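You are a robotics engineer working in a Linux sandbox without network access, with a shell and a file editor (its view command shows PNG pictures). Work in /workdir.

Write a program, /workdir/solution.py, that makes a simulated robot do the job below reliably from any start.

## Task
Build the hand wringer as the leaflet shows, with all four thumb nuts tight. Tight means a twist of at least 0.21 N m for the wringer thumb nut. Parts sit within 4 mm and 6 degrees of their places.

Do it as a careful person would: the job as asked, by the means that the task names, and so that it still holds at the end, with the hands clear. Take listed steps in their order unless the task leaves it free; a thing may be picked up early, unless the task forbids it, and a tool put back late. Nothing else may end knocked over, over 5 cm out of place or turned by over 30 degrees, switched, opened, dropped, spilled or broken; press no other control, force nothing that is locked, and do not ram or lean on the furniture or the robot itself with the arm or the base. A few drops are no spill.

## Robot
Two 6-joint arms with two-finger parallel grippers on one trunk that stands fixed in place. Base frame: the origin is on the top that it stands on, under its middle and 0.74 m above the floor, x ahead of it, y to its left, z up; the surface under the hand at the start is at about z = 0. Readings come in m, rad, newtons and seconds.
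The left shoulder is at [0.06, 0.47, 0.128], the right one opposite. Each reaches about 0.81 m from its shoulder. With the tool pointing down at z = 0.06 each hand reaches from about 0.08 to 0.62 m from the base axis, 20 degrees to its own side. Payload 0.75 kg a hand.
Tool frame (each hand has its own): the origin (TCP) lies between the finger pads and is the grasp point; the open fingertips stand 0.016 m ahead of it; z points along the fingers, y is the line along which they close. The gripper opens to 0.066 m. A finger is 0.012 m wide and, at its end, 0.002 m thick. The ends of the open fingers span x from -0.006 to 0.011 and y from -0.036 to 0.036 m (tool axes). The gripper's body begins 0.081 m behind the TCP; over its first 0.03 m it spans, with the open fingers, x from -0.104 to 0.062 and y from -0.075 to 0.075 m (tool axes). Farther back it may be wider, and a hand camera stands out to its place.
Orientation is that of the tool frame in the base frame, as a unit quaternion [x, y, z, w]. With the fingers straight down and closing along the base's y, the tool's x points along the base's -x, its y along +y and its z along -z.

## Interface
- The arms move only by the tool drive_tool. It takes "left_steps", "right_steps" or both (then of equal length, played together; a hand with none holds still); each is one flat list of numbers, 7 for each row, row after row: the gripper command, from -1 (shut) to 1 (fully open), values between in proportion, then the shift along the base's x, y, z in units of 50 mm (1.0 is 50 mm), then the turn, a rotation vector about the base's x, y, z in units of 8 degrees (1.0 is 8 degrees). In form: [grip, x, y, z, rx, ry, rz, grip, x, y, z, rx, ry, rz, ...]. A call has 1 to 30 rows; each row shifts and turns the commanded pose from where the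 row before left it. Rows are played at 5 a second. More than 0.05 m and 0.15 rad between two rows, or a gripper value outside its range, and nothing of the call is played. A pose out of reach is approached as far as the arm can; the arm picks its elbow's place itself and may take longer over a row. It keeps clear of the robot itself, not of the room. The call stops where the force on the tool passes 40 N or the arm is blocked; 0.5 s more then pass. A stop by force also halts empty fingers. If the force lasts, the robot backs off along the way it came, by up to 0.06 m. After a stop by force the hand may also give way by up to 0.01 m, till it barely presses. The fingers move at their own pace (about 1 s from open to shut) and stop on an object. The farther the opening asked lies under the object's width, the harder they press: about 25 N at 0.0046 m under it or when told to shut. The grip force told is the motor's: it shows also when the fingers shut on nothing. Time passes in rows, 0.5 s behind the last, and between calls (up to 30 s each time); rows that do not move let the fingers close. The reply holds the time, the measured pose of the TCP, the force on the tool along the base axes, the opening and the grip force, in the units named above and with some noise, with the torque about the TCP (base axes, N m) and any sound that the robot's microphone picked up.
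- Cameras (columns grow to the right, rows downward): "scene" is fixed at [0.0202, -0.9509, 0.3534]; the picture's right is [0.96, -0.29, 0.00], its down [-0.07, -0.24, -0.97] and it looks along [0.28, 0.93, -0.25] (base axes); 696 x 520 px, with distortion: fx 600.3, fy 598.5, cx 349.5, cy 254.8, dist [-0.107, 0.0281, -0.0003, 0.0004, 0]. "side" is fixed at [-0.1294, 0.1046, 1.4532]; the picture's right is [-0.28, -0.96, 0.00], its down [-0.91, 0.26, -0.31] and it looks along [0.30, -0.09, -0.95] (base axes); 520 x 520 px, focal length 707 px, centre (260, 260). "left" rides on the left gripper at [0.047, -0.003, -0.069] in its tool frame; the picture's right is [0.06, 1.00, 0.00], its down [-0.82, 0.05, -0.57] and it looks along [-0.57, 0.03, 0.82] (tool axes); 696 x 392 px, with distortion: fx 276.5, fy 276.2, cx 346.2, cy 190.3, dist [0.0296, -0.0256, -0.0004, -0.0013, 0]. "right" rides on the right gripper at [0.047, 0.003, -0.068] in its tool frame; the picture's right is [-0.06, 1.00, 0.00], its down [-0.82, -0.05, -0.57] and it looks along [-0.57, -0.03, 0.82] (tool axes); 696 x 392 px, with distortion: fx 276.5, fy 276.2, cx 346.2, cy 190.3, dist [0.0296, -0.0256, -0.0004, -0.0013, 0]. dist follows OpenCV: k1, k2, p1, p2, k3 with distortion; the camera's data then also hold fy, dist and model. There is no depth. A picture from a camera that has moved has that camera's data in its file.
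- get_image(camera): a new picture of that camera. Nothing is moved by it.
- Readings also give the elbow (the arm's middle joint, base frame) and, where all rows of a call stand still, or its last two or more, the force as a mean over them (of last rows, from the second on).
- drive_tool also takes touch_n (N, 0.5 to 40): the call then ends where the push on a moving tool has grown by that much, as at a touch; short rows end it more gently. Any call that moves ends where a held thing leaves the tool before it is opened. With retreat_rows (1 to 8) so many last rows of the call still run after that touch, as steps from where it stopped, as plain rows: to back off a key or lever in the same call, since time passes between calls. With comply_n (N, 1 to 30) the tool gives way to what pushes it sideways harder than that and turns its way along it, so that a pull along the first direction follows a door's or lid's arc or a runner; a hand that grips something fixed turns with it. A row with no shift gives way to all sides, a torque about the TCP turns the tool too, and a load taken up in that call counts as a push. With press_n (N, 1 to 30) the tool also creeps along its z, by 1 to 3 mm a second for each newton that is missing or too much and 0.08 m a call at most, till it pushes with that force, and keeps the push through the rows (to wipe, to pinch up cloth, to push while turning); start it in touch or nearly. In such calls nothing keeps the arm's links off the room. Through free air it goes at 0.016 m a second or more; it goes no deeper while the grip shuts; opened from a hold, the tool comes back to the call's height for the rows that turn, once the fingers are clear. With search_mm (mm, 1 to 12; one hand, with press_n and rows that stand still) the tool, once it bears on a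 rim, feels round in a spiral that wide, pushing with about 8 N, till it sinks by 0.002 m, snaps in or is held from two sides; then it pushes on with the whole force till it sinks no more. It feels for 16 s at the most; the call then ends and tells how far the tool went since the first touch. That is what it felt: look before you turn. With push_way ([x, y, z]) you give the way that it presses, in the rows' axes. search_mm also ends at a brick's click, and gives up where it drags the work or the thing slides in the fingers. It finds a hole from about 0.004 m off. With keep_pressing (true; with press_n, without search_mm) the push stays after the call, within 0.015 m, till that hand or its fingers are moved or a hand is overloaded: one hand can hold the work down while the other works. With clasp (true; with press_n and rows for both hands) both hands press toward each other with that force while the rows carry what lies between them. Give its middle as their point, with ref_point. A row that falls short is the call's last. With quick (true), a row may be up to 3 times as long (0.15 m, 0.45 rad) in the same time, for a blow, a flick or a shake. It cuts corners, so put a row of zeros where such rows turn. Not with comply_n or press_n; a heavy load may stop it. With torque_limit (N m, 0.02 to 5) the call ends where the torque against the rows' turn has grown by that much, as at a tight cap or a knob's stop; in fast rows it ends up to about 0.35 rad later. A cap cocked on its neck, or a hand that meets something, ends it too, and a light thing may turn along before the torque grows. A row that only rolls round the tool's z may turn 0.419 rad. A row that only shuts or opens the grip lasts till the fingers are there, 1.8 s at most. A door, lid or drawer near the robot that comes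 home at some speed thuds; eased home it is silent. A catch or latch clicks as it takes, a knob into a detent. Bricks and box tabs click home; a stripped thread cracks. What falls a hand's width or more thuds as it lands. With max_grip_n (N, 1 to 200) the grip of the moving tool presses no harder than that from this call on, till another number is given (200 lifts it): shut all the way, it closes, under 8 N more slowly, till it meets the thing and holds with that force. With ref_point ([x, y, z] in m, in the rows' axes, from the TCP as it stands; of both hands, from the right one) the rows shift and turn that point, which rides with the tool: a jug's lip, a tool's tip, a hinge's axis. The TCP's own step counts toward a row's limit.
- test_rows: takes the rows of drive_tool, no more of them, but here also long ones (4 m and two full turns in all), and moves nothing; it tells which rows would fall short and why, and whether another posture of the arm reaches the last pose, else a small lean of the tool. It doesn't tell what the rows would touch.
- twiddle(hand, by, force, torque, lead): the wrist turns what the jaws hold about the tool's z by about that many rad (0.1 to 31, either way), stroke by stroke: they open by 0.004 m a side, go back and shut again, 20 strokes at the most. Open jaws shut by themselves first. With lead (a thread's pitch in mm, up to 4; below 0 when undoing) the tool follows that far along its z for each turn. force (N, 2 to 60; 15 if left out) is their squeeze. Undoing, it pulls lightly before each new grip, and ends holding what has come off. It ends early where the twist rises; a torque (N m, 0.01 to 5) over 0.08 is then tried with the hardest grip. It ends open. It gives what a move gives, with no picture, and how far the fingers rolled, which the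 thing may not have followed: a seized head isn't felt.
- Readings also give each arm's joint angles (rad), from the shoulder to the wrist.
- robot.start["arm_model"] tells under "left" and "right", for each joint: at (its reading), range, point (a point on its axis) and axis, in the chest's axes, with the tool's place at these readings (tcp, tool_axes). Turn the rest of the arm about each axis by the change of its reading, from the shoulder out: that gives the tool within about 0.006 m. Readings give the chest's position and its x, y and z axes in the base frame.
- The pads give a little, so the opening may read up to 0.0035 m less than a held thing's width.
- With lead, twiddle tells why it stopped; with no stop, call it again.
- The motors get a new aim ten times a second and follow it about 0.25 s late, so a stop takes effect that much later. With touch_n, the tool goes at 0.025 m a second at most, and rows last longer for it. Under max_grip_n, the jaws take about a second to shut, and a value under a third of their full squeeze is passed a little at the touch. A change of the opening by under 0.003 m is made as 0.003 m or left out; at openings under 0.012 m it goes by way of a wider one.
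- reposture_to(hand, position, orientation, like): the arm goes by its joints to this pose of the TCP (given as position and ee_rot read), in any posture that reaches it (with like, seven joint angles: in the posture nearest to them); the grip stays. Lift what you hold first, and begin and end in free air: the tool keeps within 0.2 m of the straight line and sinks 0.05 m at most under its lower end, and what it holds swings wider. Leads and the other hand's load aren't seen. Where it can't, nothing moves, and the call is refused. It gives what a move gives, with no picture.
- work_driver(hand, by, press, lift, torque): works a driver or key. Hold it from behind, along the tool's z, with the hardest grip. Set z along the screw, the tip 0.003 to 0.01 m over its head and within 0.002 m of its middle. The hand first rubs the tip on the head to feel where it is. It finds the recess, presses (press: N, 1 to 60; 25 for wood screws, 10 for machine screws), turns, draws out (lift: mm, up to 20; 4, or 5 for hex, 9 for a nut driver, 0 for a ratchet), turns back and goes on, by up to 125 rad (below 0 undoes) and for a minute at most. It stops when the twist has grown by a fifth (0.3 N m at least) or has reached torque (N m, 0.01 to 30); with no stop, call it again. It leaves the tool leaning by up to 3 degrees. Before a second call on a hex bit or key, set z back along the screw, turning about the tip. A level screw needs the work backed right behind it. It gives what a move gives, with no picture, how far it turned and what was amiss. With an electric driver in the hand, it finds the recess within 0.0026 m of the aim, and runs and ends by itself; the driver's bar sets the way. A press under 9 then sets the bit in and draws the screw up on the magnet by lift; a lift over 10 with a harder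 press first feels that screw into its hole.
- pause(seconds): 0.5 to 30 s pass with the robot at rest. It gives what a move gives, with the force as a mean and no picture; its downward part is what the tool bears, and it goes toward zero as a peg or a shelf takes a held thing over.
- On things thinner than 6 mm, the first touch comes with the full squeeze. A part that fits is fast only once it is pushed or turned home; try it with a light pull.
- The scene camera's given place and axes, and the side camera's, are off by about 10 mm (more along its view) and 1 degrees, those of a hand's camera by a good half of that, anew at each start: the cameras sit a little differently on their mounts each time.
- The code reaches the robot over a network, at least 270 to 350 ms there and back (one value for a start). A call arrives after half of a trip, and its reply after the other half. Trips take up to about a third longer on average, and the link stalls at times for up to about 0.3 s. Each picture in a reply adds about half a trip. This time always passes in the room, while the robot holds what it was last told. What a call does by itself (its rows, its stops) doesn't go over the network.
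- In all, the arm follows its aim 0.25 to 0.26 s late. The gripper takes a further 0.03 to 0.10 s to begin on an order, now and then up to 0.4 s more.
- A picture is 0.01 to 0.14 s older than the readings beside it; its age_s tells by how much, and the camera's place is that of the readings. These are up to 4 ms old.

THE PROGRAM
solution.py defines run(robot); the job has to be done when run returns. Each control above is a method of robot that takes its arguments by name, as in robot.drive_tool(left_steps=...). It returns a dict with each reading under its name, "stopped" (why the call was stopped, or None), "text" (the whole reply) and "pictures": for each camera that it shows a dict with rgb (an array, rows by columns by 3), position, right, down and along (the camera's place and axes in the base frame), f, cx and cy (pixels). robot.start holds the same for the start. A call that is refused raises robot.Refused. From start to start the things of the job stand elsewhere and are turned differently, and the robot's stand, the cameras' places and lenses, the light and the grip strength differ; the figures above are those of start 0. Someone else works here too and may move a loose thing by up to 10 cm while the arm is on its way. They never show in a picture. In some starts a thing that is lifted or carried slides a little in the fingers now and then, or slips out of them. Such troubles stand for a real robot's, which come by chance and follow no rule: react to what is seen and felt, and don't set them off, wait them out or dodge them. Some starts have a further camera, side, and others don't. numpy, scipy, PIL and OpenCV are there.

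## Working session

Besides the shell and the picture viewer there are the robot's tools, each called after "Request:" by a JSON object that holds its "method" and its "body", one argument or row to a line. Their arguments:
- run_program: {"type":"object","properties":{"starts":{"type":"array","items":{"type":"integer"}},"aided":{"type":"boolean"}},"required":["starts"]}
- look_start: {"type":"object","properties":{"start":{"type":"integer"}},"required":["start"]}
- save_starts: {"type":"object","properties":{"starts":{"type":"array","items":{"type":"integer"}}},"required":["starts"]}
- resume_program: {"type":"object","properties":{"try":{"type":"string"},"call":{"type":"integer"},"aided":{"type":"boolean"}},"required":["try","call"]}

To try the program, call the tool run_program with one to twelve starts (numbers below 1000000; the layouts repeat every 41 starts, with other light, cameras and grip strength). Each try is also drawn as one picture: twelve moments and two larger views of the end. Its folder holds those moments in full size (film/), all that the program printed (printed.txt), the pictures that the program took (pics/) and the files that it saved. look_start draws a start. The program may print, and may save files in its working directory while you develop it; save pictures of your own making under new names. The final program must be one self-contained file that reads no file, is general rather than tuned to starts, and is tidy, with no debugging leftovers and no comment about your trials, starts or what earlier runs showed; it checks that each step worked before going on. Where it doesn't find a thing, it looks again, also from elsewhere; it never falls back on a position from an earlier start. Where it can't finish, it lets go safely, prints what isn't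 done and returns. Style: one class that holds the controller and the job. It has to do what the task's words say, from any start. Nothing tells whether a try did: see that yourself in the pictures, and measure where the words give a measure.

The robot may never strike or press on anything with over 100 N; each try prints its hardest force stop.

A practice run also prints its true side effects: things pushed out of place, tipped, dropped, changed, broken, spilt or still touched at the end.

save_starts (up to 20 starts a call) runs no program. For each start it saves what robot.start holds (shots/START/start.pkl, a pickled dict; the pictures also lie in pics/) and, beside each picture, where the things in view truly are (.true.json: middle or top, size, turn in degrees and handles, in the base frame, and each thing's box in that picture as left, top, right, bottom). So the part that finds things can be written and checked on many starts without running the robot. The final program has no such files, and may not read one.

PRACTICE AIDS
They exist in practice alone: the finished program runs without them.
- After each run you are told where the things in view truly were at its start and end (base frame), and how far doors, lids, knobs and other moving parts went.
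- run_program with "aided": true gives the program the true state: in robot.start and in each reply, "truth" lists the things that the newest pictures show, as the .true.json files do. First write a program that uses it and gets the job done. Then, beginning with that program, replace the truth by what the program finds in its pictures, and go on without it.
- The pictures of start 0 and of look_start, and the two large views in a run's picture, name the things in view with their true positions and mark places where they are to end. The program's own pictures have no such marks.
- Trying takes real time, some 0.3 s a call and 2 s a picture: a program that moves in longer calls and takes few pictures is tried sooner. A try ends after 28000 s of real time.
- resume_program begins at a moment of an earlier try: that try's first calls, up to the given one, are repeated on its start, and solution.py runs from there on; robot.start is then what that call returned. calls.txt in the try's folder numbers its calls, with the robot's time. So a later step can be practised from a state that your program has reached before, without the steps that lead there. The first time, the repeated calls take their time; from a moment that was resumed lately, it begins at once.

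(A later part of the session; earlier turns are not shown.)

```bash
cd /workdir && cat src/h_parts.py src/j_plan.py
```

```text
# ---------------------------------------------------------------- the wringer and its parts (mm)
# The station's frame lies on the mat under the middle of the wringer's base: x to the rear, y along the rollers.

ROD_X, ROD_Y, ROD_TOP = 28.0, 98.4, 166.4
ROD_PLACES = [(x, y) for y in (ROD_Y, -ROD_Y) for x in (ROD_X, -ROD_X)]
PLATE_TOP, PEDESTAL_TOP = 14.6, 55.8
NUT_LOOSE, NUT_TIGHT = 162.0, 154.3
CRADLE_SEAT = 36 * MM
PAD = np.array([3, 0, 9]) * MM
FULL_OPENING = 66 * MM


def bearing_block(y, bottom, top, lower_notch, upper_notch):
    return [(-40, -5.8, y - 10, y + 10, bottom, top), (5.8, 40, y - 10, y + 10, bottom, top),
            (-5.8, 5.8, y - 10, y + 10, bottom + lower_notch, top - upper_notch)]


def bores(places, levels, radius=4.6):
    return [((x, y, level), radius) for x, y in places for level in levels]


STATION = make_shape(
    [(-60, 60, -121.3, 121.3, 0, PLATE_TOP), (-63.8, -60, -50.2, 50.2, 5.5, PLATE_TOP),
     (-47.3, -44.9, -59.8, 59.8, PLATE_TOP, 17.2), (44.9, 47.3, -59.8, 59.8, PLATE_TOP, 17.2),
     *bearing_block(ROD_Y, PLATE_TOP, PEDESTAL_TOP, 0, 5.6), *bearing_block(-ROD_Y, PLATE_TOP, PEDESTAL_TOP, 0, 5.6)],
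    [((x, y, (PEDESTAL_TOP + 165) / 2), 2, 3.9, 165 - PEDESTAL_TOP) for x, y in ROD_PLACES],
    rings=bores(ROD_PLACES, [145.3], 3.9) + bores(ROD_PLACES, [ROD_TOP], 2.95), spacing=5)
MAT = make_shape([(-235, 100, -430, 430, -9, 0)], spacing=10)
FIXTURES = make_shape([(x - 17, x + 17, y - 7, y + 7, 0, 44) for x in (-180, -100) for y in (194, 386)],
                      [((-100, -200 - 55 * k, 4), 2, 4, 8) for k in range(4)], spacing=4)
LEAFLET = make_shape([(0, 5, -215, 215, 0, 310)], spacing=30)
LEAFLET_POSE = frame((0.105, 0, -MAT_TOP), turn(Y * np.radians(29.5)))
ROBOT_FEET = make_shape([], [((0, 0, 250), 2, 60, 500), ((60, 470, 70), 2, 90, 140), ((60, -470, 70), 2, 90, 140)], spacing=30)
WALLS = make_shape([(0, 700, 660, 665, 0, 500), (0, 700, -665, -660, 0, 500), (700, 705, -660, 660, 0, 500)], spacing=50)
UNSEEN_CLUTTER = make_shape([(150, 700, -600, 600, 185, 195), (580, 590, -600, 600, 195, 330)], spacing=50)

FINGER = [(-3, 11.5, 0, 4, 10, 16), (-6, 12.5, 0, 7.5, 3, 10), (-9, 14, 0, 12, -7, 3), (-14, 17, 1, 18, -20, -7),
          (-21, 22, 3, 23, -36, -20), (-27, 27, 4, 27, -79, -36)]
PALM = make_shape([(-23, 23, -76, 76, -102, -79), (23, 64, -14, 14, -102, -80), (40, 64, -14, 14, -80, -66),
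                   (-104, -60, -22, 22, -135, -104), (-112, -23, -22, 22, -150, -114), (-35, 35, -35, 35, -220, -102)], spacing=50)
FOREARM = make_shape([], [((0, 0, -140), 2, 40, 340)], spacing=50)


@cache
def fingers_at(width_mm):
    return make_shape([(x0, x1, *sorted((side * (y0 + width_mm / 2), side * (y1 + width_mm / 2))), z0, z1)
                       for x0, x1, y0, y1, z0, z1 in FINGER for side in (-1, 1)], spacing=50)


def spins(axis, count, flip=None):
    """Turns about an axis in equal steps; with flip, each also after a half turn about that second axis."""
    turns = [turn(axis * 2 * np.pi * k / count) for k in range(count)]
    return frame(axes=np.array(turns + ([] if flip is None else [each @ turn(flip * np.pi) for each in turns])))


def grasps_about(closing, approach, width, points, pitches, shallower=(0,), cost=0.0):
    """Grasps across a width: pads on one of the points (or short of it), the approach pitched about the closing line."""
    found = []
    for point, pitch, short, side in product(np.array(points, float), pitches, shallower, (1, -1)):
        z = turn(closing * np.radians(pitch)) @ approach
        axes = np.c_[np.cross(side * closing, z), side * closing, z]
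        found.append(Record(pose=frame((point - short * z) * MM - axes @ PAD, axes), width=width * MM,
                            cost=cost + 0.1 * short + np.linalg.norm(point - points[0]) / 40))
    return found


def distinct(rotations, symmetries):
    """Those rotations of a part that differ by more than one of its symmetries."""
    kept = []
    for each in rotations:
        if not kept or np.einsum('aij,bij->ab', np.array(kept), each @ symmetries[:, :3, :3]).max() < 2.97:
            kept.append(each)
    return np.array(kept)


def make_kind(name, shape, colour, symmetries, grasps, places, way_in, squeeze=200, rests=(Z,), leans=(), mass=0.03,
              mark=None, usual=None, ledge=0):
    """A kind of part. Its rests and leans are directions in it that may point up; its way in leads to its places."""
    def turned(ups, step):
        return distinct([yawed(yaw) @ (swing(up, Z) if up @ Z > -0.9 else turn(X * np.pi))
                         for up in ups for yaw in range(0, 360, step)], symmetries)

    return Record(name=name, shape=shape, colour=colour, symmetries=symmetries, grasps=grasps, squeeze=squeeze, mass=mass,
                  places=frame(np.array(places) * MM), way_in=np.array(way_in) * MM, rests=turned(rests, 30),
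                  attitudes=turned(rests + leans, 15 if radius_of(shape) > 0.03 else 30), mark=mark, usual=usual,
                  rest_ups=np.concatenate([symmetries[:, :3, :3] @ up for up in rests]),
                  is_large=radius_of(shape) > 0.06, ledge=ledge * MM,
                  spin=unit(rotvec_of(symmetries[1])) if len(symmetries) > 4 else None)


def over_rods(bottom):
    return [(0, 0, ROD_TOP - bottom + 18), (0, 0, ROD_TOP - bottom + 6)]


NEAR_UPRIGHT = (0, 7.5, -7.5, 15, -15, 22.5, -22.5, 30, -30, 37.5, -37.5, 45, -45)
ALL_ROUND = NEAR_UPRIGHT + tuple(range(60, 301, 15))
ROLLER = [((0, 0, 0), 1, 19.9, 138.6), ((0, 0, 0), 1, 9, 174)]
WHEEL = ((0, -132, 0), 1, 28.5, 12)
BLOCK_BORES = [(-ROD_X, 0), (ROD_X, 0)]

PAN = make_kind(
    'drip pan',
    make_shape([(-41.6, 41.6, -85.1, 85.1, -8.5, -7), (-41.6, -40.2, -85.1, 85.1, -7, 6.9), (40.2, 41.6, -85.1, 85.1, -7, 6.9),
                (-40.2, 40.2, -85.1, -83.7, -7, 6.9), (-40.2, 40.2, 83.7, 85.1, -7, 6.9)],
               [((x, 0, 6.9), 1, 1.6, 168) for x in (-40.9, 40.9)] + [((0, y, 6.9), 0, 1.6, 81) for y in (-84.4, 84.4)], spacing=4),
    'white', spins(Z, 2), grasps_about(X, -Z, 3, [(41, y, 4.5) for y in (0, 8, -8, 16, -16, 24, -24)], np.arange(-24, 25, 4)),
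    [(0, 0, PLATE_TOP + 8.5)], [(-105, 0, 58), (0, 0, 58), (0, 0, 51)], ledge=PEDESTAL_TOP - PLATE_TOP)
DRIVE_ROLLER = make_kind(
    'drive roller', make_shape([], ROLLER + [((0, -10, 0), 1, 5, 244), WHEEL], spacing=4),
    'cream and red', spins(Y, 24), grasps_about(X, -Z, 40, [(0, -26, -2)], NEAR_UPRIGHT),
    [(0, 0, 55.2)], [(0, 0, 132), (0, 0, 17)], ledge=7.5, mark=(make_shape([], [WHEEL]), 'red'), usual=(-0.1, 0.29, 0.04))
TALL_BLOCK = make_kind(
    'tall bearing block', make_shape(bearing_block(0, -20.3, 20.3, 5.5, 5.5), [], bores(BLOCK_BORES, (-20.3, 20.3))),
    'tan', spins(Z, 2, X),
    grasps_about(Y, -Z, 20, [(0, 0, 0), (14, 0, 0), (-14, 0, 0)], NEAR_UPRIGHT + (60, -60, 75, -75, 90), (4, 8, 12))
    + grasps_about(Z, -Y, 41, [(15, 0, 0), (-15, 0, 0)], NEAR_UPRIGHT + (60, -60, 75, -75, 90), (0, 4), 0.5),
    [(0, y, 76.3) for y in (ROD_Y, -ROD_Y)], over_rods(PEDESTAL_TOP), rests=(Z, X, Y))
PRESSURE_ROLLER = make_kind(
    'pressure roller', make_shape([], ROLLER + [((0, 0, 0), 1, 5, 224)], spacing=4),
    'cream', spins(Y, 24, Z), grasps_about(X, -Z, 40, [(0, 0, -2)], NEAR_UPRIGHT),
    [(0, 0, 96.3)], [(0, 0, 91), (0, 0, 17)], ledge=7.5, usual=(-0.18, 0.29, 0.04))
SHORT_BLOCK = make_kind(
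    'short bearing block', make_shape(bearing_block(0, -9.8, 9.8, 5.4, 0), [], bores(BLOCK_BORES, (-9.8, 9.8))),
    'brown', spins(Z, 2),
    grasps_about(Y, -Z, 20, [(0, 0, 0), (14, 0, 0), (-14, 0, 0)], ALL_ROUND, (1, 4, 7))
    + grasps_about(Z, -Y, 20, [(15, 0, 0), (-15, 0, 0)], range(0, 360, 15), (1, 4), 0.5),
    [(0, y, 106.8) for y in (ROD_Y, -ROD_Y)], over_rods(96.8), rests=(Z, X, Y, -Z))
BUFFER = make_kind(
    'rubber buffer', make_shape([], [((0, 0, 0), 2, 8.9, 17.6), ((0, 0, 0), 2, 4.6, 19.6)], bores([(0, 0)], (-9.8, 9.8)), spacing=2),
    'red', spins(Z, 24, X), grasps_about(Y, -Z, 18, [(0, 0, 0)], NEAR_UPRIGHT + (60, -60, 75, -75, 90), (1, 3, 5)),
    [(x, y, 126.8) for x, y in ROD_PLACES], over_rods(116.8), squeeze=5.0, rests=(Z, X), leans=(unit(X + 1.5 * Z),))
YOKE = make_kind(
    'yoke', make_shape([(-40, 40, 85.6, 111, -9.7, -0.3), (-40, 40, -111, -85.6, -9.7, -0.3), (-14.8, 14.8, -85.6, 85.6, -9.2, 9.2)], [],
                       bores(ROD_PLACES, (-9.7, -0.3)), spacing=4),
    'green', spins(Z, 2), grasps_about(X, -Z, 30, [(0, 0, 0), (0, 12, 0), (0, -12, 0)], NEAR_UPRIGHT, (1, 4)),
    [(0, 0, 146.8)], over_rods(136.8))
NUT = make_kind(
    'thumb nut', make_shape([], [((0, 0, 2), 2, 13.5, 11), ((0, 0, -5.5), 2, 8, 4)],
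                            bores([(0, 0)], (-7.5, 7.5), 4.25), spacing=2),
    'brass', spins(Z, 24), grasps_about(Y, -Z, 27.5, [(0, 0, 2)], ALL_ROUND, (0, 2, 4)),
    [(x, y, NUT_LOOSE) for x, y in ROD_PLACES], over_rods(NUT_LOOSE - 7.5), rests=(Z, X, -Z),
    leans=(unit(X + 2 * Z), unit(X + 0.8 * Z)))
LEAFLET_ORDER = (PAN, DRIVE_ROLLER, TALL_BLOCK, PRESSURE_ROLLER, SHORT_BLOCK, BUFFER, YOKE, NUT)


# ---------------------------------------------------------------- choosing grasps and places to look from

PICK_BACK, PLACE_BACK, LIFT = 50 * MM, 30 * MM, 35 * MM
PICK_GAP, PLACE_GAP = 6 * MM, 3.5 * MM
NUT_OPENING, FINGERTIP_LEVEL, STROKE_STEP = 35 * MM, 2 * MM, 0.135
RELAY_SPOTS = [(x, y, 0) for x in (-0.19, -0.15, -0.11) for y in np.arange(-0.3, 0.16, 0.03)]


def posture_costs(arm, room, tools, width, way, back, lean):
    """How awkward tool poses are, along with the way to them and back from them; infinite where out of reach."""
    costs = np.full(len(tools), np.inf)
    index = np.flatnonzero(tools[:, 2, 2] < -np.cos(np.radians(lean)))
    tips = np.array([(x * MM, side * (width / 2 + 4 * MM), 16 * MM) for x in (-3, 11.5) for side in (-1, 1)])
    index = index[height_over_ground(room, tips @ tools[index, :3, :3].swapaxes(1, 2) + tools[index, None, :3, 3]).min(1) > MM]
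    joints, spare = readings_for(arm, tools[index])
    index, joints, spare = index[spare > 0], joints[spare > 0], spare[spare > 0]
    tools = tools[index]
    for each in [backed_off(tools, back)] + [shifted(tools, offset) for offset in way]:
        other, other_spare = readings_for(arm, each)
        spare = np.where(abs(other - joints).max(-1, initial=0) < 1.5, np.minimum(spare, other_spare), -1)
    looking_down = -tools[:, 2, :3] @ arm.mount[:3, 2]
    costs[index] = np.where(spare > 0, 2.5 * (1 + tools[:, 2, 2]) + 1.0 * (1 - looking_down)
                            + 14 * np.maximum(0.3 - spare, 0) ** 2 + 0.02 * joints[:, 5] ** 2, np.inf)
    return costs


def crowding(room, tool, width, way, back):
    """How tight it gets for the hand at a pose, on its way there and on its way back; infinite where it would touch."""
    corners = [tool] + [shifted(tool, offset) for offset in way[::-1]]
    path = [tool[None], line_between(tool, backed_off(tool, back), 16 * MM)]
    path, cost = np.concatenate(path + [line_between(a, b, 28 * MM) for a, b in zip(corners, corners[1:])]), 0
    for body, weight, enough in zip(hand_bodies(width), (1.2, 3.0), (5 * MM, 11 * MM)):
        least = enough
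        for each in path:
            least = min(least, clearance(room, [body], each))
            if least < 1.2 * MM:
                return np.inf
        cost += weight * (1 - least / enough) ** 2
    return cost


def cheapest(estimates, cost_of, tries):
    """The least cost and its index, where no cost is under its estimate; options with good estimates are tried first."""
    best = (np.inf, 0)
    for index in np.argsort(estimates)[:tries]:
        if estimates[index] + 0.1 >= best[0]:
            break
        best = min(best, (cost_of(index), index))
    return best


def make_goal(poses, way, costs=0.0, lean=61, is_source=False, is_final=False):
    """Poses that a part may be taken from or put in, with the way to them and how far the tool may lean there."""
    return Record(poses=poses, way=way, costs=costs, lean=lean, is_final=is_final, approaches={},
                  back=PICK_BACK if is_source else PLACE_BACK, gap=PICK_GAP if is_source else PLACE_GAP)


def make_approach(arm, room, goal, grasps):
    """The ways to bring the hand to a goal: estimates by grasp and pose, and the best free one for a grasp."""
    tools = goal.poses @ np.array([each.pose for each in grasps])[:, None]
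    narrowest = min(each.width for each in grasps) + 2 * goal.gap
    costs = posture_costs(arm, room, tools.reshape(-1, 4, 4), narrowest, goal.way, goal.back, goal.lean)
    costs = costs.reshape(tools.shape[:2]) + goal.costs

    @cache
    def best_with(g):
        width = grasps[g].width + 2 * goal.gap
        return cheapest(costs[g], lambda k: costs[g, k] + crowding(room, tools[g, k], width, goal.way, goal.back), 16)

    return Record(costs=costs, best_with=best_with)


def approach_to(arm, room, goal, kind):
    if arm.hand not in goal.approaches:
        goal.approaches[arm.hand] = make_approach(arm, room, goal, kind.grasps)
    return goal.approaches[arm.hand]


def plan_transfer(arm, room, part, goal):
    """The best grasp for one hand to take a part to a goal; its cost is infinite if there is none."""
    kind = part.kind
    source = make_goal(part.pose @ kind.symmetries, [LIFT * Z], is_source=True)
    pick, place = approach_to(arm, room, source, kind), approach_to(arm, room, goal, kind)
    own = np.array([each.cost for each in kind.grasps])

    def cost_of(g):
        picking = pick.best_with(g)[0]
        return picking if picking == np.inf else own[g] + picking + place.best_with(g)[0]

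    cost, g = cheapest(own + pick.costs.min(1) + place.costs.min(1), cost_of, 120)
    grasp = kind.symmetries[pick.best_with(g)[1]] @ kind.grasps[g].pose if cost < np.inf else None
    return Record(cost=cost, arm=arm, part=part, grasp=grasp, width=kind.grasps[g].width)


def picking_cost(arm, room, part):
    source = make_goal(part.pose @ part.kind.symmetries, [LIFT * Z], is_source=True)
    pick = approach_to(arm, room, source, part.kind)
    return cheapest(pick.costs.min(1), lambda g: pick.best_with(g)[0], 120)[0]


def relay_goal(arms, room, kind, station, onward):
    """Poses on the mat from which one of the hands can take a part on to a goal, with what that will cost."""
    spots = carry(station, RELAY_SPOTS)
    low = room.points[room.points[:, 2] < 0.12, :2]
    free = np.array([np.linalg.norm(low - spot[:2], axis=1).min() for spot in spots]) - radius_of(kind.shape)
    appeal, chosen = np.minimum(free, 0.04) - 0.08 * abs(spots[:, 1]), []
    for _ in range(5):
        chosen.append(np.argmax(np.where(free > 8 * MM, appeal, -9)))
        appeal -= 0.03 * np.exp(-np.sum((spots - spots[chosen[-1]]) ** 2, axis=1) / 0.06 ** 2)
    poses = np.array([grounded(station, kind.shape, frame(spots[k], axes)) for k in chosen for axes in kind.rests])
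    variants = (poses[:, None] @ kind.symmetries).reshape(-1, 4, 4)
    costs = np.full(len(poses), np.inf)
    for arm in arms:
        place = approach_to(arm, room, onward, kind)
        placing = place.costs.min(1) + [each.cost for each in kind.grasps]
        useful = [g for g in np.argsort(placing)[:150] if placing[g] < np.inf]
        if onward.is_final:
            useful = list(islice((g for g in useful if place.best_with(g)[0] < np.inf), 40))
            placing[useful] = [place.best_with(g)[0] + kind.grasps[g].cost for g in useful]
        if useful:
            pick = make_approach(arm, room, make_goal(variants, [LIFT * Z], is_source=True), [kind.grasps[g] for g in useful])
            costs = np.minimum(costs, (pick.costs + placing[useful, None]).min(0).reshape(len(poses), -1).min(1))
    costs += np.repeat(np.where(free[chosen] > 8 * MM, 10 * np.maximum(0.04 - free[chosen], 0), np.inf), len(kind.rests))
    costs = np.repeat(costs, len(kind.symmetries))
    return make_goal(variants[costs < np.inf], [25 * MM * Z], costs[costs < np.inf])


LOOKING_AXES = np.array([turn(np.radians(tilt) * yawed(azimuth) @ X) @ yawed(roll) @ np.diag([-1.0, 1, -1])
                         for tilt in (0, 15, 30, 45, 58) for azimuth in range(0, 360 if tilt else 1, 22)
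                         for roll in range(0, 360, 30)])


def viewpoints(arm, points, distance, direction):
    """Joint angles from which the hand's camera sees the points past the fingers, the best along the direction first."""
    rays = LOOKING_AXES @ unit(30 * MM * Z - arm.mount[:3, 3])
    middle = (points.min(0) + points.max(0)) / 2
    tools = frame(middle - distance * rays - LOOKING_AXES @ arm.mount[:3, 3], LOOKING_AXES)
    joints, spare = readings_for(arm, tools)
    on_tool = (points - tools[:, None, :3, 3]) @ LOOKING_AXES
    hidden = 1 - falls_on(arm.window.usable, project(arm.window, on_tool.reshape(-1, 3))).reshape(len(tools), -1).mean(1)
    costs = (12 * np.sum((rays - unit(direction)) ** 2, axis=1) + 5 * hidden + 12 * np.maximum(0.3 - spare, 0) ** 2
             + 0.3 * np.linalg.norm(joints - arm.joints, axis=1))
    return [joints[k] for k in np.argsort(costs) if spare[k] > 0]


def blur_of(view, shape, pose, covers, focus, belief):
    """How unsure (m) a fit in this view leaves the level position of a shape at a focus."""
    edges = visible_edges(view, shape, pose, covers)
    slopes = edge_slopes(view, edges, pose, focus)
    return np.sqrt(np.trace(np.linalg.inv(slopes.T * edges.weights * 0.1 @ slopes + belief)[:2, :2]))


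def sighting_poses(arm, tool, station, things, focus):
    """Poses near that of a laden tool, first those from which the camera sees most of the station near a focus."""
    view, scored = Record(**{**vars(arm.window), 'pose': arm.mount}), []
    mask_fingers(view, frame(), arm.width)
    for x, y, z in product((-0.015, 0, 0.015, 0.03), (-0.05, -0.025, 0, 0.025, 0.05), (0, 0.02)):
        offset = x * unit(tool[:3, 0] * (1, 1, 0)) + y * unit(tool[:3, 1] * (1, 1, 0)) + z * Z
        view.pose = shifted(tool, offset) @ arm.mount
        covers = [*placed_on(shifted(tool, offset), [arm.held]), *things]
        scored.append((blur_of(view, STATION, station, covers, focus, firmness(2, 0.6)) + 0.004 * np.linalg.norm(offset),
                       tuple(offset)))
    return [shifted(tool, np.array(offset)) for _, offset in sorted(scored)]


def turning_strokes(arm, room, nut):
    """Tool poses that go clockwise round a nut's axis, as far as the arm can take them; the fingers pass over the yoke."""
    best, bodies = (-np.inf, None), hand_bodies(NUT_OPENING)
    for lean in np.radians((0, 10, -10, 20, -20, 30, -30)):
        axes = turn(Y * lean) @ np.diag([-1.0, 1, -1])
        lowest = np.array([4.5 - np.sign(lean) * 5, 0, 16]) * MM
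        grasp = frame((-2.5 * MM * np.sign(lean), 0, FINGERTIP_LEVEL) - axes @ lowest, axes)
        tools = nut @ frame(axes=spun(2, -STROKE_STEP * np.arange(90))) @ grasp
        joints, spare = readings_for(arm, tools)
        run = []
        for index, tool in enumerate(tools):
            if spare[index] < 0.12 or clearance(room, bodies[1:], tool) < 10 * MM or clearance(room, bodies[:1], tool) < -2 * MM:
                run = []
                continue
            run = run[-27:] + [index] if run and abs(joints[index] - joints[index - 1]).max() < 0.4 else [index]
            merit = min(len(run), 22) - 14 * abs(lean) + 3 * min(spare[run].min(), 0.3) + 0.05 * len(run)
            best = max(best, (merit, tools[run]), key=lambda each: each[0])
    return best[1]


def patch_around(centre, half):
    return np.array([np.add(centre, (x, y, 0)) for x, y in product(np.linspace(-half, half, 5), repeat=2)])
```

```bash
cd /workdir && cat src/i_room.py src/d_arm.py src/a_geom.py
```

```text
# ---------------------------------------------------------------- keeping clear of things

AMPLE = 15 * MM


def probes_of(shape):
    if not hasattr(shape, 'probes'):
        shape.probes = surface_points(shape, min(max(1.3 * shape.spacing, 4 * MM), 16 * MM)).astype(np.float32)
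    return shape.probes


def make_room(things, station):
    """What a hand must not touch: points on all the things, and the table with its mat."""
    points = [carry(each.pose, probes_of(each.shape)) for each in things]
    return Record(points=np.concatenate(points).astype(np.float32), from_base=inverse(station))


def hand_bodies(width, held=None):
    """The solids that ride on a tool, with their poses on it."""
    fingers = fingers_at(int(round(width / MM)))
    return [Record(shape=fingers, pose=frame()), Record(shape=PALM, pose=frame())] + ([held] if held else [])


def placed_on(tool, bodies):
    return [Record(shape=body.shape, pose=tool @ body.pose) for body in bodies]


def arm_bodies(arm, joints):
    """The forearm, the hand and what it holds, where they are at these joint angles."""
    links = linkage(arm, true_joints(arm, joints, arm.errors))
    forearm = Record(shape=FOREARM, pose=frame(links.wrist, swing(Z, links.wrist - links.elbow)))
    return [forearm] + placed_on(links.tool, hand_bodies(arm.width, arm.held))


def height_over_ground(room, points):
    return np.minimum(points[..., 2], distance_to(MAT, carry(room.from_base, points)))


def clearance(room, bodies, tool):
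    """The smallest gap, up to an ample one, between the room and the bodies at this pose of the tool."""
    least = AMPLE
    for body in bodies:
        pose, shape = tool @ body.pose, body.shape
        points = carry(inverse(pose).astype(np.float32), room.points)
        for axis in (2, 0, 1):
            points = points[abs(2 * points[:, axis] - shape.low[axis] - shape.high[axis])
                            < shape.high[axis] - shape.low[axis] + 2 * least]
        if len(points):
            least = min(least, distance_to(shape, points).min())
        least = min(least, height_over_ground(room, carry(pose, shape.corners)).min())
    return least


def line_between(start, end, spacing):
    """Poses along a straight way, the start left out; a turn counts as its arc at 0.15 m."""
    step = step_between(start, end)
    count = max(1, int(np.ceil(max(np.linalg.norm(step[:3]), 0.15 * np.linalg.norm(step[3:])) / spacing)))
    return np.array([nudged(start, step * (k + 1) / count) for k in range(count)])


def joint_line(arm, start, end, spacing):
    """Joint angles along a straight way in joint space, the start left out, with about this spacing of the tool."""
    tools = linkage(arm, np.linspace(start, end, 9)).tool
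    steps = step_between(tools[:-1], tools[1:])
    longest = max(np.linalg.norm(steps[:, :3], axis=1).max(), 0.25 * np.linalg.norm(steps[:, 3:], axis=1).max())
    return np.linspace(start, end, max(1, int(np.ceil(8 * longest / spacing))) + 1)[1:]


def find_route(room, arm, bodies, start, goal, margin):
    """Corners in joint space of a free way to the goal, lifting the hand as little as needed; None if there is none."""
    ends = true_tool(arm, np.array([start, goal]))
    gaps = np.array([clearance(room, bodies, each) for each in ends])

    @cache
    def is_free(a, b):
        for tool in true_tool(arm, joint_line(arm, np.array(a), np.array(b), 14 * MM)):
            away = np.linalg.norm(ends[:, :3, 3] - tool[:3, 3], axis=1)
            if clearance(room, bodies, tool) < min(margin, *(gaps + 0.2 * np.maximum(away - 0.03, 0))) - 1.5 * MM:
                return False
        return True

    def lifted(joints, by):
        return np.clip(joints + by * np.array([0, -1, 0, 0, 1, 0]), arm.limits[:, 0] + 0.1, arm.limits[:, 1] - 0.1)

    def ways_out(joints, tool):
        straight = readings_for(arm, np.array([shifted(tool, 0.04 * Z), backed_off(tool, 0.05), shifted(tool, 0.09 * Z)]))[0]
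        straight = [each for each in straight if abs(each - joints).max() < 0.8]
        return [joints, lifted(joints, 0.12), *straight, *(lifted(joints, by) for by in (0.25, 0.42, 0.6))]

    pairs = product(enumerate(ways_out(start, ends[0])), enumerate(ways_out(goal, ends[1])))
    detours = [(a[1], b[1]) for a, b in sorted(pairs, key=lambda pair: pair[0][0] + pair[1][0])]
    scatter = np.random.default_rng(0).normal(0, (0.15, 0.1, 0.15, 0.1, 0.1, 0.1), (40, 2, 6))
    detours += [(lifted(start + a, 0.3), lifted(goal + b, 0.3)) for a, b in scatter]
    for first, second in detours:
        corners = [tuple(each) for each in (start, first, second, goal)]
        between = [each for each in corners[1:3] if each not in corners[::3]]
        if all(joints_for(arm, linkage(arm, each).tool)[1] > -0.05 for each in between):
            if all(corners[k] == corners[k + 1] or is_free(corners[k], corners[k + 1]) for k in (0, 2, 1)):
                return [np.array(b) for a, b in zip(corners, corners[1:]) if a != b]
    return None


# ---------------------------------------------------------------- arm kinematics

ELBOW_ROOM = 0.115


def make_arm(start, hand):
    """An arm's measures, from the model that the robot gives: waist, shoulder, elbow and a three-joint wrist."""
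    model = start['arm_model'][hand]
    mirror = model['axis'][0][2]
    signs = np.array([mirror, 1, 1, mirror, 1, mirror])
    points, at = np.array(model['point']), signs * np.array(model['at'])[MOVING_JOINTS]
    upper = points[3] - points[1]
    outward = np.cos(at[0]) * upper[0] + np.sin(at[0]) * upper[1]
    return Record(hand=hand, side=1 if hand == 'left' else -1, signs=signs,
                  limits=np.array(model['range'])[MOVING_JOINTS],
                  shoulder=points[1] + start['chest position'], bend=np.arctan2(outward, upper[2]) - at[1],
                  upper=np.linalg.norm(upper), fore=np.linalg.norm(points[5] - points[3]),
                  last=np.linalg.norm(np.array(model['tcp']) - points[5]))


def spun(axis, angles):
    """Rotations about the y (1) or z (2) axis, for any array of angles."""
    matrix = np.zeros(np.shape(angles) + (3, 3))
    matrix[..., axis, axis] = 1
    matrix[..., axis - 2, axis - 2] = matrix[..., axis - 1, axis - 1] = np.cos(angles)
    matrix[..., axis - 1, axis - 2], matrix[..., axis - 2, axis - 1] = np.sin(angles), -np.sin(angles)
    return matrix


def linkage(arm, joints):
    """Elbow, wrist, joint axes and tool pose for one or many sets of joint angles."""
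    q = np.moveaxis(np.asarray(joints, float), -1, 0)
    waist = spun(2, q[0])
    fore = waist @ spun(1, q[1] + q[2])
    rolled = fore @ spun(2, q[3])
    axes = rolled @ spun(1, q[4]) @ spun(2, q[5])
    elbow = arm.shoulder + arm.upper * (waist @ spun(1, q[1] + arm.bend))[..., 2]
    wrist = elbow + arm.fore * fore[..., 2]
    hinges = np.stack([waist[..., 2], waist[..., 1], waist[..., 1], fore[..., 2], rolled[..., 1], axes[..., 2]], -2)
    return Record(elbow=elbow, wrist=wrist, hinges=hinges, tool=frame(wrist + arm.last * axes[..., 2], axes))


def joints_for(arm, poses):
    """Joint angles for one or many tool poses, elbow up, and by how much (rad) they stay within the arm's range."""
    reach = poses[..., :3, 3] - arm.last * poses[..., :3, 2] - arm.shoulder
    span = np.linalg.norm(reach, axis=-1)
    cosine = (span ** 2 - arm.upper ** 2 - arm.fore ** 2) / (2 * arm.upper * arm.fore)
    fold = np.arccos(np.clip(cosine, -1, 1))
    waist = np.arctan2(reach[..., 1], reach[..., 0])
    lean = np.arccos(reach[..., 2] / span) - np.arctan2(arm.fore * np.sin(fold), arm.upper + arm.fore * np.cos(fold))
    rest = np.swapaxes(spun(2, waist) @ spun(1, lean + fold), -1, -2) @ poses[..., :3, :3]
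    joints = np.stack([waist, lean - arm.bend, fold + arm.bend, np.arctan2(rest[..., 1, 2], rest[..., 0, 2]),
                       np.arccos(np.clip(rest[..., 2, 2], -1, 1)), np.arctan2(rest[..., 2, 1], -rest[..., 2, 0])], -1)
    spare = np.minimum(joints - arm.limits[:, 0], arm.limits[:, 1] - joints).min(-1)
    elbow_out = arm.side * arm.upper * np.sin(lean) * np.sin(waist)
    return joints, np.min([spare, fold - 0.42 - np.maximum(cosine - 1, 0), joints[..., 4] - 0.25, 2.2 - abs(joints[..., 3]),
                           6 * (ELBOW_ROOM - elbow_out), 2 * (lean + 0.8)], axis=0)


def gravity_torques(arm, joints, load=0.0):
    """Roughly what gravity asks of each joint (N m), with a load (kg) at the fingers."""
    links = linkage(arm, joints)
    tip = links.tool[..., :3, 3]
    pivots = np.stack([links.elbow * 0 + arm.shoulder] * 2 + [links.elbow] + [links.wrist] * 3, -2)
    masses = (((arm.shoulder + links.elbow) / 2, 0.8, 2), ((links.elbow + links.wrist) / 2, 0.6, 3),
              (0.55 * links.wrist + 0.45 * tip, 0.8, 6), (tip, load, 6))
    return sum(mass * (np.arange(6) < borne) * (np.cross(centre[..., None, :] - pivots, -9.81 * Z) * links.hinges).sum(-1)
               for centre, mass, borne in masses)


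"""Builds the hand wringer with two arms, guided by the cameras on the hands."""
from functools import cache
from itertools import islice, product
from types import SimpleNamespace as Record

import cv2
import numpy as np
from scipy.optimize import least_squares
from scipy.spatial.transform import Rotation

MM = 0.001
X, Y, Z = np.eye(3)
MAT_TOP = 9 * MM
MOVING_JOINTS = [0, 1, 3, 4, 5, 6]


# ---------------------------------------------------------------- rigid motions

def turn(rotvec):
    return cv2.Rodrigues(np.asarray(rotvec, float))[0]


def rotvec_of(matrix):
    return Rotation.from_matrix(matrix[..., :3, :3]).as_rotvec()


def frame(origin=(0, 0, 0), axes=np.eye(3)):
    """One pose, or many where origins or axes come as arrays."""
    pose = np.zeros(np.broadcast_shapes(np.shape(origin)[:-1], np.shape(axes)[:-2]) + (4, 4))
    pose[..., :3, :3], pose[..., :3, 3], pose[..., 3, 3] = axes, origin, 1
    return pose


def inverse(pose):
    return frame(-pose[:3, :3].T @ pose[:3, 3], pose[:3, :3].T)


def carry(pose, points):
    return np.asarray(points) @ pose[:3, :3].T + pose[:3, 3]


def nudged(pose, step):
    """The pose shifted by step[:3] and turned about its own origin by step[3:], both in the outer axes."""
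    return frame(pose[:3, 3] + step[:3], turn(step[3:]) @ pose[:3, :3])


def shifted(poses, offset):
    return frame(poses[..., :3, 3] + offset, poses[..., :3, :3])


def backed_off(tools, distance):
    return shifted(tools, -distance * tools[..., :3, 2])


def step_between(start, end):
    return np.concatenate([end[..., :3, 3] - start[..., :3, 3],
                           rotvec_of(end[..., :3, :3] @ np.swapaxes(start[..., :3, :3], -1, -2))], -1)


def gap_between(start, end):
    """The distance (m) and the angle (degrees) between two poses."""
    step = step_between(start, end)
    return np.linalg.norm(step[:3]), np.degrees(np.linalg.norm(step[3:]))


def unit(vector):
    return vector / (np.linalg.norm(vector, axis=-1, keepdims=True) + 1e-12)


def yawed(degrees):
    return turn(Z * np.radians(degrees))


def heading(vector):
    return np.degrees(np.arctan2(vector[1], vector[0]))


def angle_between(a, b):
    return np.degrees(np.arccos(np.clip(unit(a) @ unit(b), -1, 1)))


def swing(a, b):
    """The smallest rotation that takes direction a to direction b."""
    return turn(unit(np.cross(a, b)) * np.radians(angle_between(a, b)))
```

```bash
cd /workdir && cat src/f_calib.py src/g_search.py src/k_find.py
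```

```text
# ---------------------------------------------------------------- where the hands truly are

# An arm's errors: offsets of its joints (rad), how they bend under torque (rad / N m), and a step of the camera's mount.
ERROR_SPREAD = np.r_[0.01, 0.01, 0.012, 0.03, 0.03, 0.05, 1e-6, 0.001, 0.0015, 0.004, 0.004, 1e-6,
                     [0.5 * MM] * 3, [0.005] * 3]


def true_joints(arm, joints, errors):
    return joints + errors[:6] + errors[6:12] * gravity_torques(arm, joints)


def true_tool(arm, joints):
    return linkage(arm, true_joints(arm, joints, arm.errors)).tool


def readings_for(arm, poses):
    """The joint readings at which the tool truly takes the poses, and how far they stay within the arm's range."""
    wanted, spare = joints_for(arm, poses)
    joints = wanted - (true_joints(arm, wanted, arm.errors) - wanted)
    return joints, np.minimum(spare, joints[..., 2] - arm.bend - 0.38)


def camera_mount(arm, errors):
    """The camera's pose on the tool; the step turns it about the fingertips, whose place in the picture is well known."""
    return frame(errors[12:15], turn(errors[15:18])) @ arm.mount


def make_sighting(arm, view, fit):
    """What a fit of the station in one view tells about the arm."""
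    back = np.kron(np.eye(2), view.pose[:3, :3].T)
    firm = back @ fit.firmness @ back.T
    firm = firm @ np.linalg.inv(np.eye(6) + np.linalg.inv(firmness(0.6, 0.08)) @ firm)
    values, vectors = np.linalg.eigh((firm + firm.T) / 2)
    return Record(arm=arm, joints=view.joints, seen=inverse(view.pose) @ fit.pose,
                  root=(vectors * np.sqrt(np.maximum(values, 0))).T)


def calibrate(arms, sightings, station):
    """Fits both arms' errors and the station's place to all sightings; returns the station's pose."""
    spread = np.r_[ERROR_SPREAD, ERROR_SPREAD, 0.1, 0.1, 0.1]

    def placed(values):
        return frame((values[36], values[37], MAT_TOP), turn(Z * values[38]))

    def misfits(values):
        rows = [(values - np.r_[np.zeros(36), start[36:]]) / spread]
        for arm, errors in zip(arms, (values[:18], values[18:36])):
            own = [each for each in sightings if each.arm is arm]
            if own:
                tools = linkage(arm, true_joints(arm, np.array([each.joints for each in own]), errors)).tool
                expected = np.linalg.inv(tools @ camera_mount(arm, errors)) @ placed(values)
                steps = step_between(expected, np.array([each.seen for each in own]))
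                rows.append(np.einsum('nij,nj->ni', np.array([each.root for each in own]), steps).ravel())
        return np.concatenate(rows)

    start = np.r_[arms[0].errors, arms[1].errors, station[:2, 3], np.radians(heading(station[:, 0]))]
    values = least_squares(misfits, start, x_scale=spread, loss='soft_l1', f_scale=2.5, max_nfev=12).x
    arms[0].errors, arms[1].errors = values[:18], values[18:36]
    return placed(values)


# ---------------------------------------------------------------- searching a picture for a shape

def edge_field(view):
    """How marked an edge runs through each pixel, as a vector at twice the edge's angle."""
    if not hasattr(view, 'field'):
        smooth = cv2.GaussianBlur(view.rgb, (0, 0), 0.8)
        across, down = (cv2.Sobel(smooth, cv2.CV_32F, *order, scale=0.125) for order in ((1, 0), (0, 1)))
        level = contrast(across, smooth)[0], contrast(down, smooth)[0]
        rising, falling = (contrast((across + sign * down) * np.float32(0.5 ** 0.5), smooth)[0] for sign in (1, -1))
        field = np.dstack([level[0] ** 2 - level[1] ** 2, rising ** 2 - falling ** 2])
        field *= (view.usable / (level[0] ** 2 + level[1] ** 2 + 0.035 ** 2))[..., None]
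        view.field = cv2.GaussianBlur(field, (0, 0), 1.2)
    return view.field


def match_shape(view, shape, pose, likeness, reach):
    """Slides a shape over the picture by up to reach (m): its best level shift and how well colour and edges agree."""
    corners = project(view, carry(pose, np.concatenate(shape.hulls)))
    depth = (pose[:3, 3] - view.pose[:3, 3]) @ view.pose[:3, 2]
    slide = int(reach * view.focal[0] / max(depth, 0.05)) + 1
    bounds = np.array(view.usable.shape[::-1])
    corner = np.maximum(corners.min(0) - 5, -slide).astype(int)
    size = np.minimum(corners.max(0) + 6, bounds + slide).astype(int) - corner
    if depth < 0.03 or size.min() < 4:
        return pose, -1.0
    body = silhouette(view, shape, pose, corner, tuple(size))
    rim = cv2.dilate(body, np.ones((7, 7))) - body
    template = np.zeros(body.shape + (3,), np.float32)
    template[..., 0] = body / max(body.sum(), 1) - rim / max(rim.sum(), 1)
    eye = carry(inverse(pose), view.pose[:3, 3])
    points, along = edge_samples(shape, eye)
    facing = ~blocked(shape, points, eye)
    pixels = project(view, carry(pose, points[facing]))
    run = (project(view, carry(pose, points[facing] + along[facing] * 0.1 * MM)) - pixels) @ (1, 1j)
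    column, row = np.round(pixels - corner).astype(int).T
    within = (column >= 0) & (column < size[0]) & (row >= 0) & (row < size[1])
    doubled = (-run ** 2 / (abs(run) + 1e-9) / (abs(run).sum() + 1e-9))[within]
    np.add.at(template, (row[within], column[within]), np.c_[0 * doubled.real, doubled.real, doubled.imag] * 1.5)
    window = np.zeros((size[1] + 2 * slide, size[0] + 2 * slide, 3), np.float32)
    low, high = np.maximum(corner - slide, 0), np.minimum(corner + size + slide, bounds)
    source = np.s_[low[1]:high[1], low[0]:high[0]]
    low, high = low - corner + slide, high - corner + slide
    window[low[1]:high[1], low[0]:high[0]] = np.dstack([likeness[source], edge_field(view)[source]])
    _, score, _, place = cv2.minMaxLoc(cv2.matchTemplate(window, template, cv2.TM_CCORR))
    middle = point_at_height(view, project(view, pose[:3, 3]) + place - slide, pose[2, 3])
    return frame(middle, pose[:3, :3]), score


def likeliest(view, shape, poses, nominal, covers, count):
    """Those of many poses near a nominal one whose edges agree best with the picture, no two of them alike."""
    edges, small = visible_edges(view, shape, nominal, covers), halved(view)
    placed = np.einsum('mij,nj->mni', poses[:, :3, :3], edges.points) + poses[:, None, :3, 3]
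    pixels = project(small, placed)
    doubled = (edges.normals @ (1, 1j)) ** 2 * edges.weights
    scores = (sample(edge_field(small), pixels) * np.c_[doubled.real, doubled.imag]).sum((1, 2))
    found = []
    for _ in range(count if len(edges.points) else 0):
        found.append(scores.argmax())
        scores[np.linalg.norm(pixels - pixels[found[-1]], axis=2).mean(1) < 4] = -np.inf
    return poses[found]


# ---------------------------------------------------------------- finding things in pictures

SURE, DOUBTFUL = 0.64, 0.5


def ramp(values, low, high):
    return np.clip((values - low) / (high - low), 0, 1)


def tints_of(rgb):
    """Redness, yellowness and lightness, as logarithms."""
    red, green, blue = np.moveaxis(np.log(rgb + 6), -1, 0)
    return np.stack([red - green, green - blue, green], -1)


def mat_tints(views, station):
    grid = carry(station, [(x, y, 0) for x in np.arange(-0.22, 0.09, 0.01) for y in np.arange(-0.4, 0.4, 0.01)])
    seen = [(view, project(view, grid)) for view in views]
    return np.median(np.concatenate([tints_of(sample(view.rgb, pixels[falls_on(view.usable, pixels)]))
                                     for view, pixels in seen]), axis=0)


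def likeness_of(view, colour):
    """How much each pixel looks like one of the parts' colours, judged against the mat as this camera shows it."""
    if not hasattr(view, 'colours'):
        red, yellow, light = np.moveaxis(tints_of(view.rgb) - view.arm.mat.astype(np.float32), -1, 0)
        scarlet, brass = ramp(red - 0.3 * yellow, 0.3, 0.5), ramp(yellow - red, 0.16, 0.34)
        shade = cv2.blur(np.dstack([light * view.usable, view.usable]), (int(view.focal[0] * 0.4),) * 2)
        bright = ramp(light - shade[..., 0] / (shade[..., 1] + 1e-3), 0.03, 0.25)
        brown = ramp(red - 0.6 * yellow, 0.05, 0.11) * (1 - scarlet)
        view.colours = {'red': scarlet, 'brown': brown, 'green': ramp(-red, 0.15, 0.3),
                        'brass': np.maximum(brass, ramp(view.rgb[..., 1], 238, 250)) * ramp(red, -0.3, -0.15),
                        'tan': ramp(red, 0.04, 0.11) * (1 - scarlet) * (1 - brass) * (1 - 0.8 * brown),
                        'cream': bright * ramp(-red, -0.09, -0.04) * ramp(red, -0.2, -0.13),
                        'white': ramp(-yellow, 0.02, 0.08) * ramp(light, -0.9, -0.3)}
        view.colours['cream and red'] = np.maximum(view.colours['cream'], scarlet)
    return view.colours[colour] * view.usable


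def search_station(view, pose, reach):
    likeness = likeness_of(view, 'green')
    for slide, yaws in ((reach, (-10, -5, 0, 5, 10)), (0.02, (-2, 0, 2))):
        pose, score = max((match_shape(view, STATION, frame(pose[:3, 3], yawed(yaw) @ pose[:3, :3]), likeness, slide)
                           for yaw in yaws), key=lambda each: each[1])
    return pose, score


def fit_station(view, pose):
    """The best of several fits, since the base's many parallel edges can catch a single one."""
    belief, scatter = firmness(20, 4), np.random.default_rng(0).normal(0, [4 * MM] * 3 + [0.02] * 3, (6, 6))
    best = max((fit_pose(view, STATION, pose, belief, reach=reach) for reach in (5, 16)), key=lambda fit: fit.support)
    for step in scatter:
        best = max(best, fit_pose(view, STATION, nudged(best.pose, step), belief, reach=8), key=lambda fit: fit.support)
    return best


def grounded(station, shape, pose):
    """The pose raised or lowered till the shape rests on the table, the mat or the rollers' cradles."""
    x, y, z = carry(inverse(station) @ pose, probes_of(shape)).T
    floor = np.where((x > MAT.low[0]) & (x < MAT.high[0]) & (abs(y) < MAT.high[1]), 0, -MAT_TOP)
    floor[(abs(abs(x + 0.14) - 0.04) < 0.015) & (abs(abs(y - 0.29) - 0.096) < 0.003)] = CRADLE_SEAT
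    return shifted(pose, Z * (floor - z).max())


def covers_of(view, things, pose, radius):
    """Those things that may hide something of this size at this pose."""
    def spread(centre, size):
        return np.degrees(np.arcsin(min(1, size / np.linalg.norm(centre - eye))))

    eye, found = view.pose[:3, 3], []
    for each in things:
        centre, size = carry(each.pose, (each.shape.low + each.shape.high) / 2), radius_of(each.shape)
        if angle_between(centre - eye, pose[:3, 3] - eye) < spread(centre, size) + spread(pose[:3, 3], radius):
            found.append(each)
    return found


def rated(view, kind, fit):
    """The fit with a rating of how well edges and colour bear it out."""
    def likeness_within(shape, colour):
        inner = (silhouette(view, shape, fit.pose) > 0) & view.usable
        outer = (cv2.dilate(inner.view(np.uint8), np.ones((7, 7))) > inner) & view.usable
        return [likeness_of(view, colour)[area].sum() / max(area.sum(), 20) for area in (inner, outer)]

    within, around = likeness_within(kind.shape, kind.colour)
    marked = min(within, likeness_within(*kind.mark)[0]) if kind.mark else within
    fit.rating = (fit.support + 0.15 * (within - around)) * min(1, 2.5 * marked) * min(1, 0.45 + fit.share)
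    return fit


def fit_lying(view, kind, station, pose, covers, reach=6):
    """Fits a part that rests on the ground; it counts as level unless a slight slant fits clearly better."""
    for width in (reach, 3.5):
        fit = fit_pose(view, kind.shape, pose, firmness((15, 15, 1.5), (12, 12, 20)), covers, width,
                       grounded(station, kind.shape, pose))
        pose = fit.pose
    ups = kind.rest_ups @ pose[:3, :3].T
    up = ups[ups[:, 2].argmax()]
    if angle_between(up, Z) < 10:
        pose = grounded(station, kind.shape, frame(pose[:3, 3], swing(up, Z) @ pose[:3, :3]))
        level = fit_pose(view, kind.shape, pose, firmness((15, 15, 1), (0.15, 0.15, 20)), covers, 5)
        fit = level if level.support > fit.support - 0.06 else fit
    return rated(view, kind, fit)


def search_part(view, kind, station, spot, reach, things):
    """The best fit of a kind of part within reach of a spot, however it lies."""
    def matches(picture, poses, slide):
        likeness = likeness_of(picture, kind.colour)
        found = [match_shape(picture, kind.shape, grounded(station, kind.shape, pose), likeness, slide) for pose in poses]
        return [pose for pose, _ in sorted(found, key=lambda each: -each[1])]

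    radius, rough = radius_of(kind.shape), view
    while radius * rough.focal[0] > 45 * np.linalg.norm(spot - view.pose[:3, 3]):
        rough = halved(rough)
    coarse = matches(rough, frame(spot, kind.attitudes), reach)[:4]
    fine = [matches(view, [frame(pose[:3, 3], yawed(yaw) @ pose[:3, :3]) for yaw in (-5, 0, 5)], 0.008)[0] for pose in coarse]
    covers = covers_of(view, things, frame(spot), radius + reach)
    return max((fit_lying(view, kind, station, pose, covers) for pose in fine), key=lambda fit: fit.rating)


def rating_in_all(views, kind, station, pose, things):
    """The mean rating of a pose over the views that show the most of it, from nearest by."""
    def shown(view):
        return visible_edges(view, kind.shape, pose).share ** 2 / np.linalg.norm(view.pose[:3, 3] - pose[:3, 3])

    views = sorted(views, key=shown)[-3:]
    fits = [fit_lying(view, kind, station, pose, covers_of(view, things, pose, radius_of(kind.shape)), 4) for view in views]
    return np.average([fit.rating for fit in fits], weights=[(shown(view) * fit.share) ** 2 + 1e-9 for view, fit in zip(views, fits)])


def hunting_ground(view, kind, station, things, near):
    """Where a view shows the table, free of known things, and how much each spot there hints at a kind of part."""
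    small = halved(view)
    ground = point_at_height(small, np.dstack(np.indices(small.usable.shape)[::-1]), 0.02)
    x, y, _ = np.moveaxis(carry(inverse(station), ground), -1, 0)
    distance = np.linalg.norm(ground - view.pose[:3, 3], axis=-1)
    free = small.usable & (x > -0.36) & (x < 0.25) & (abs(y) < 0.58) & (distance < 0.42)
    for each in things:
        free &= cv2.dilate(silhouette(small, each.shape, each.pose), np.ones((5, 5))) == 0
    field = cv2.pyrDown(edge_field(view)) * free[..., None]
    layers = np.dstack([field, np.linalg.norm(field, axis=-1), likeness_of(small, kind.colour) * free])
    size = int(min(radius_of(kind.shape), 0.07) * small.focal[0] / view.pose[2, 3]) | 1
    layers = cv2.blur(cv2.blur(layers, (size, size)), (size, size))
    varied = np.maximum(layers[..., 2] - 0.85 * np.linalg.norm(layers[..., :2], axis=-1), 0)
    favour = 1 - distance + (0 if near is None else 2 * np.exp(-np.sum((ground - near)[..., :2] ** 2, axis=-1) / 0.05 ** 2))
    return Record(view=view, ground=ground, hints=layers[..., 3] * np.sqrt(varied) * favour * free)


def hunt(views, kind, station, things, count, near=None):
    """Fits of up to so many parts of a kind that the views show besides the known things."""
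    grounds, fits = [hunting_ground(view, kind, station, things, near) for view in views], []
    radius = radius_of(kind.shape)
    for attempt in range(2 * count + len(views) + 2):
        best = max(grounds, key=lambda each: each.hints.max())
        if best.hints.max() < 0.04 or sum(fit.rating > SURE for fit in fits) >= count:
            break
        spot = best.ground.reshape(-1, 3)[best.hints.argmax()]
        if attempt < 2 and near is not None and np.linalg.norm(spot - near) < radius:
            fit = search_part(best.view, kind, station, near, 0.02, things)
        else:
            fit = search_part(best.view, kind, station, spot, 0.7 * radius + 0.005, things)
        best.hints *= np.linalg.norm(best.ground - spot, axis=-1) > 0.7 * min(radius, 0.06)
        if fit.rating > DOUBTFUL:
            fit.rating = rating_in_all(views, kind, station, fit.pose, things)
        if fit.rating > DOUBTFUL:
            rivals = [each for each in fits if overlap(kind.shape, fit.pose, each.pose)]
            if all(fit.rating > each.rating for each in rivals):
                fits = [each for each in fits if all(each is not rival for rival in rivals)] + [fit]
            for each in grounds if fit.rating > SURE else [best]:
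                each.hints *= cv2.dilate(silhouette(halved(each.view), kind.shape, fit.pose), np.ones((5, 5))) == 0
    return sorted(fits, key=lambda fit: -fit.rating)[:count]


def overlap(shape, pose, other):
    return np.mean(distance_to(shape, carry(inverse(other) @ pose, probes_of(shape))) < 1 * MM) > 0.1


def aligned(kind, pose, reference):
    """Of the poses that look the same, the one nearest to a reference."""
    variants = pose @ kind.symmetries
    pose = variants[np.einsum('nij,ij->n', variants[:, :3, :3], reference[:3, :3]).argmax()]
    if kind.spin is None:
        return pose
    return frame(pose[:3, 3], swing(reference[:3, :3] @ kind.spin, pose[:3, :3] @ kind.spin) @ reference[:3, :3])


def fit_held(view, kind, tool, held, covers):
    """Fits a part in the fingers. The farther it would have slid or swung on the pads, the better it has to fit."""
    radius, pads, believed = radius_of(kind.shape), carry(tool, PAD), tool @ held
    swings = np.linspace(-0.45, 0.45, 2 * int(max(0.45 * radius / (2 * MM), 4)) + 1)
    steps = np.arange(-5, 6) * 2 * MM
    slides = np.array(list(product([0] if kind.ledge else steps, [0], steps))) @ tool[:3, :3].T
    swung = np.array([frame(pads, turn(tool[:3, 1] * angle)) @ shifted(believed, -pads) for angle in swings])
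    starts = likeliest(view, kind.shape, shifted(swung[:, None], slides).reshape(-1, 4, 4), believed, covers, 3)
    near, wide = (firmness((0.1 if kind.ledge else slide, 0.7, slide), np.array([1.5, swing, 1.5]) * min(1, 0.04 / radius), tool[:3, :3])
                  for slide, swing in ((0.5, 1.5), (2.5, 6)))
    fits = [fit_pose(view, kind.shape, believed, near, covers, 5)]
    fits += [fit_pose(view, kind.shape, start, wide, covers, 8) for start in (believed, *starts)]

    def merit(fit):
        slid, swung = gap_between(believed, fit.pose)
        return fit.support - 0.05 * (fit is not fits[0]) - 6 * slid - 0.002 * swung

    return max(fits, key=merit)
```

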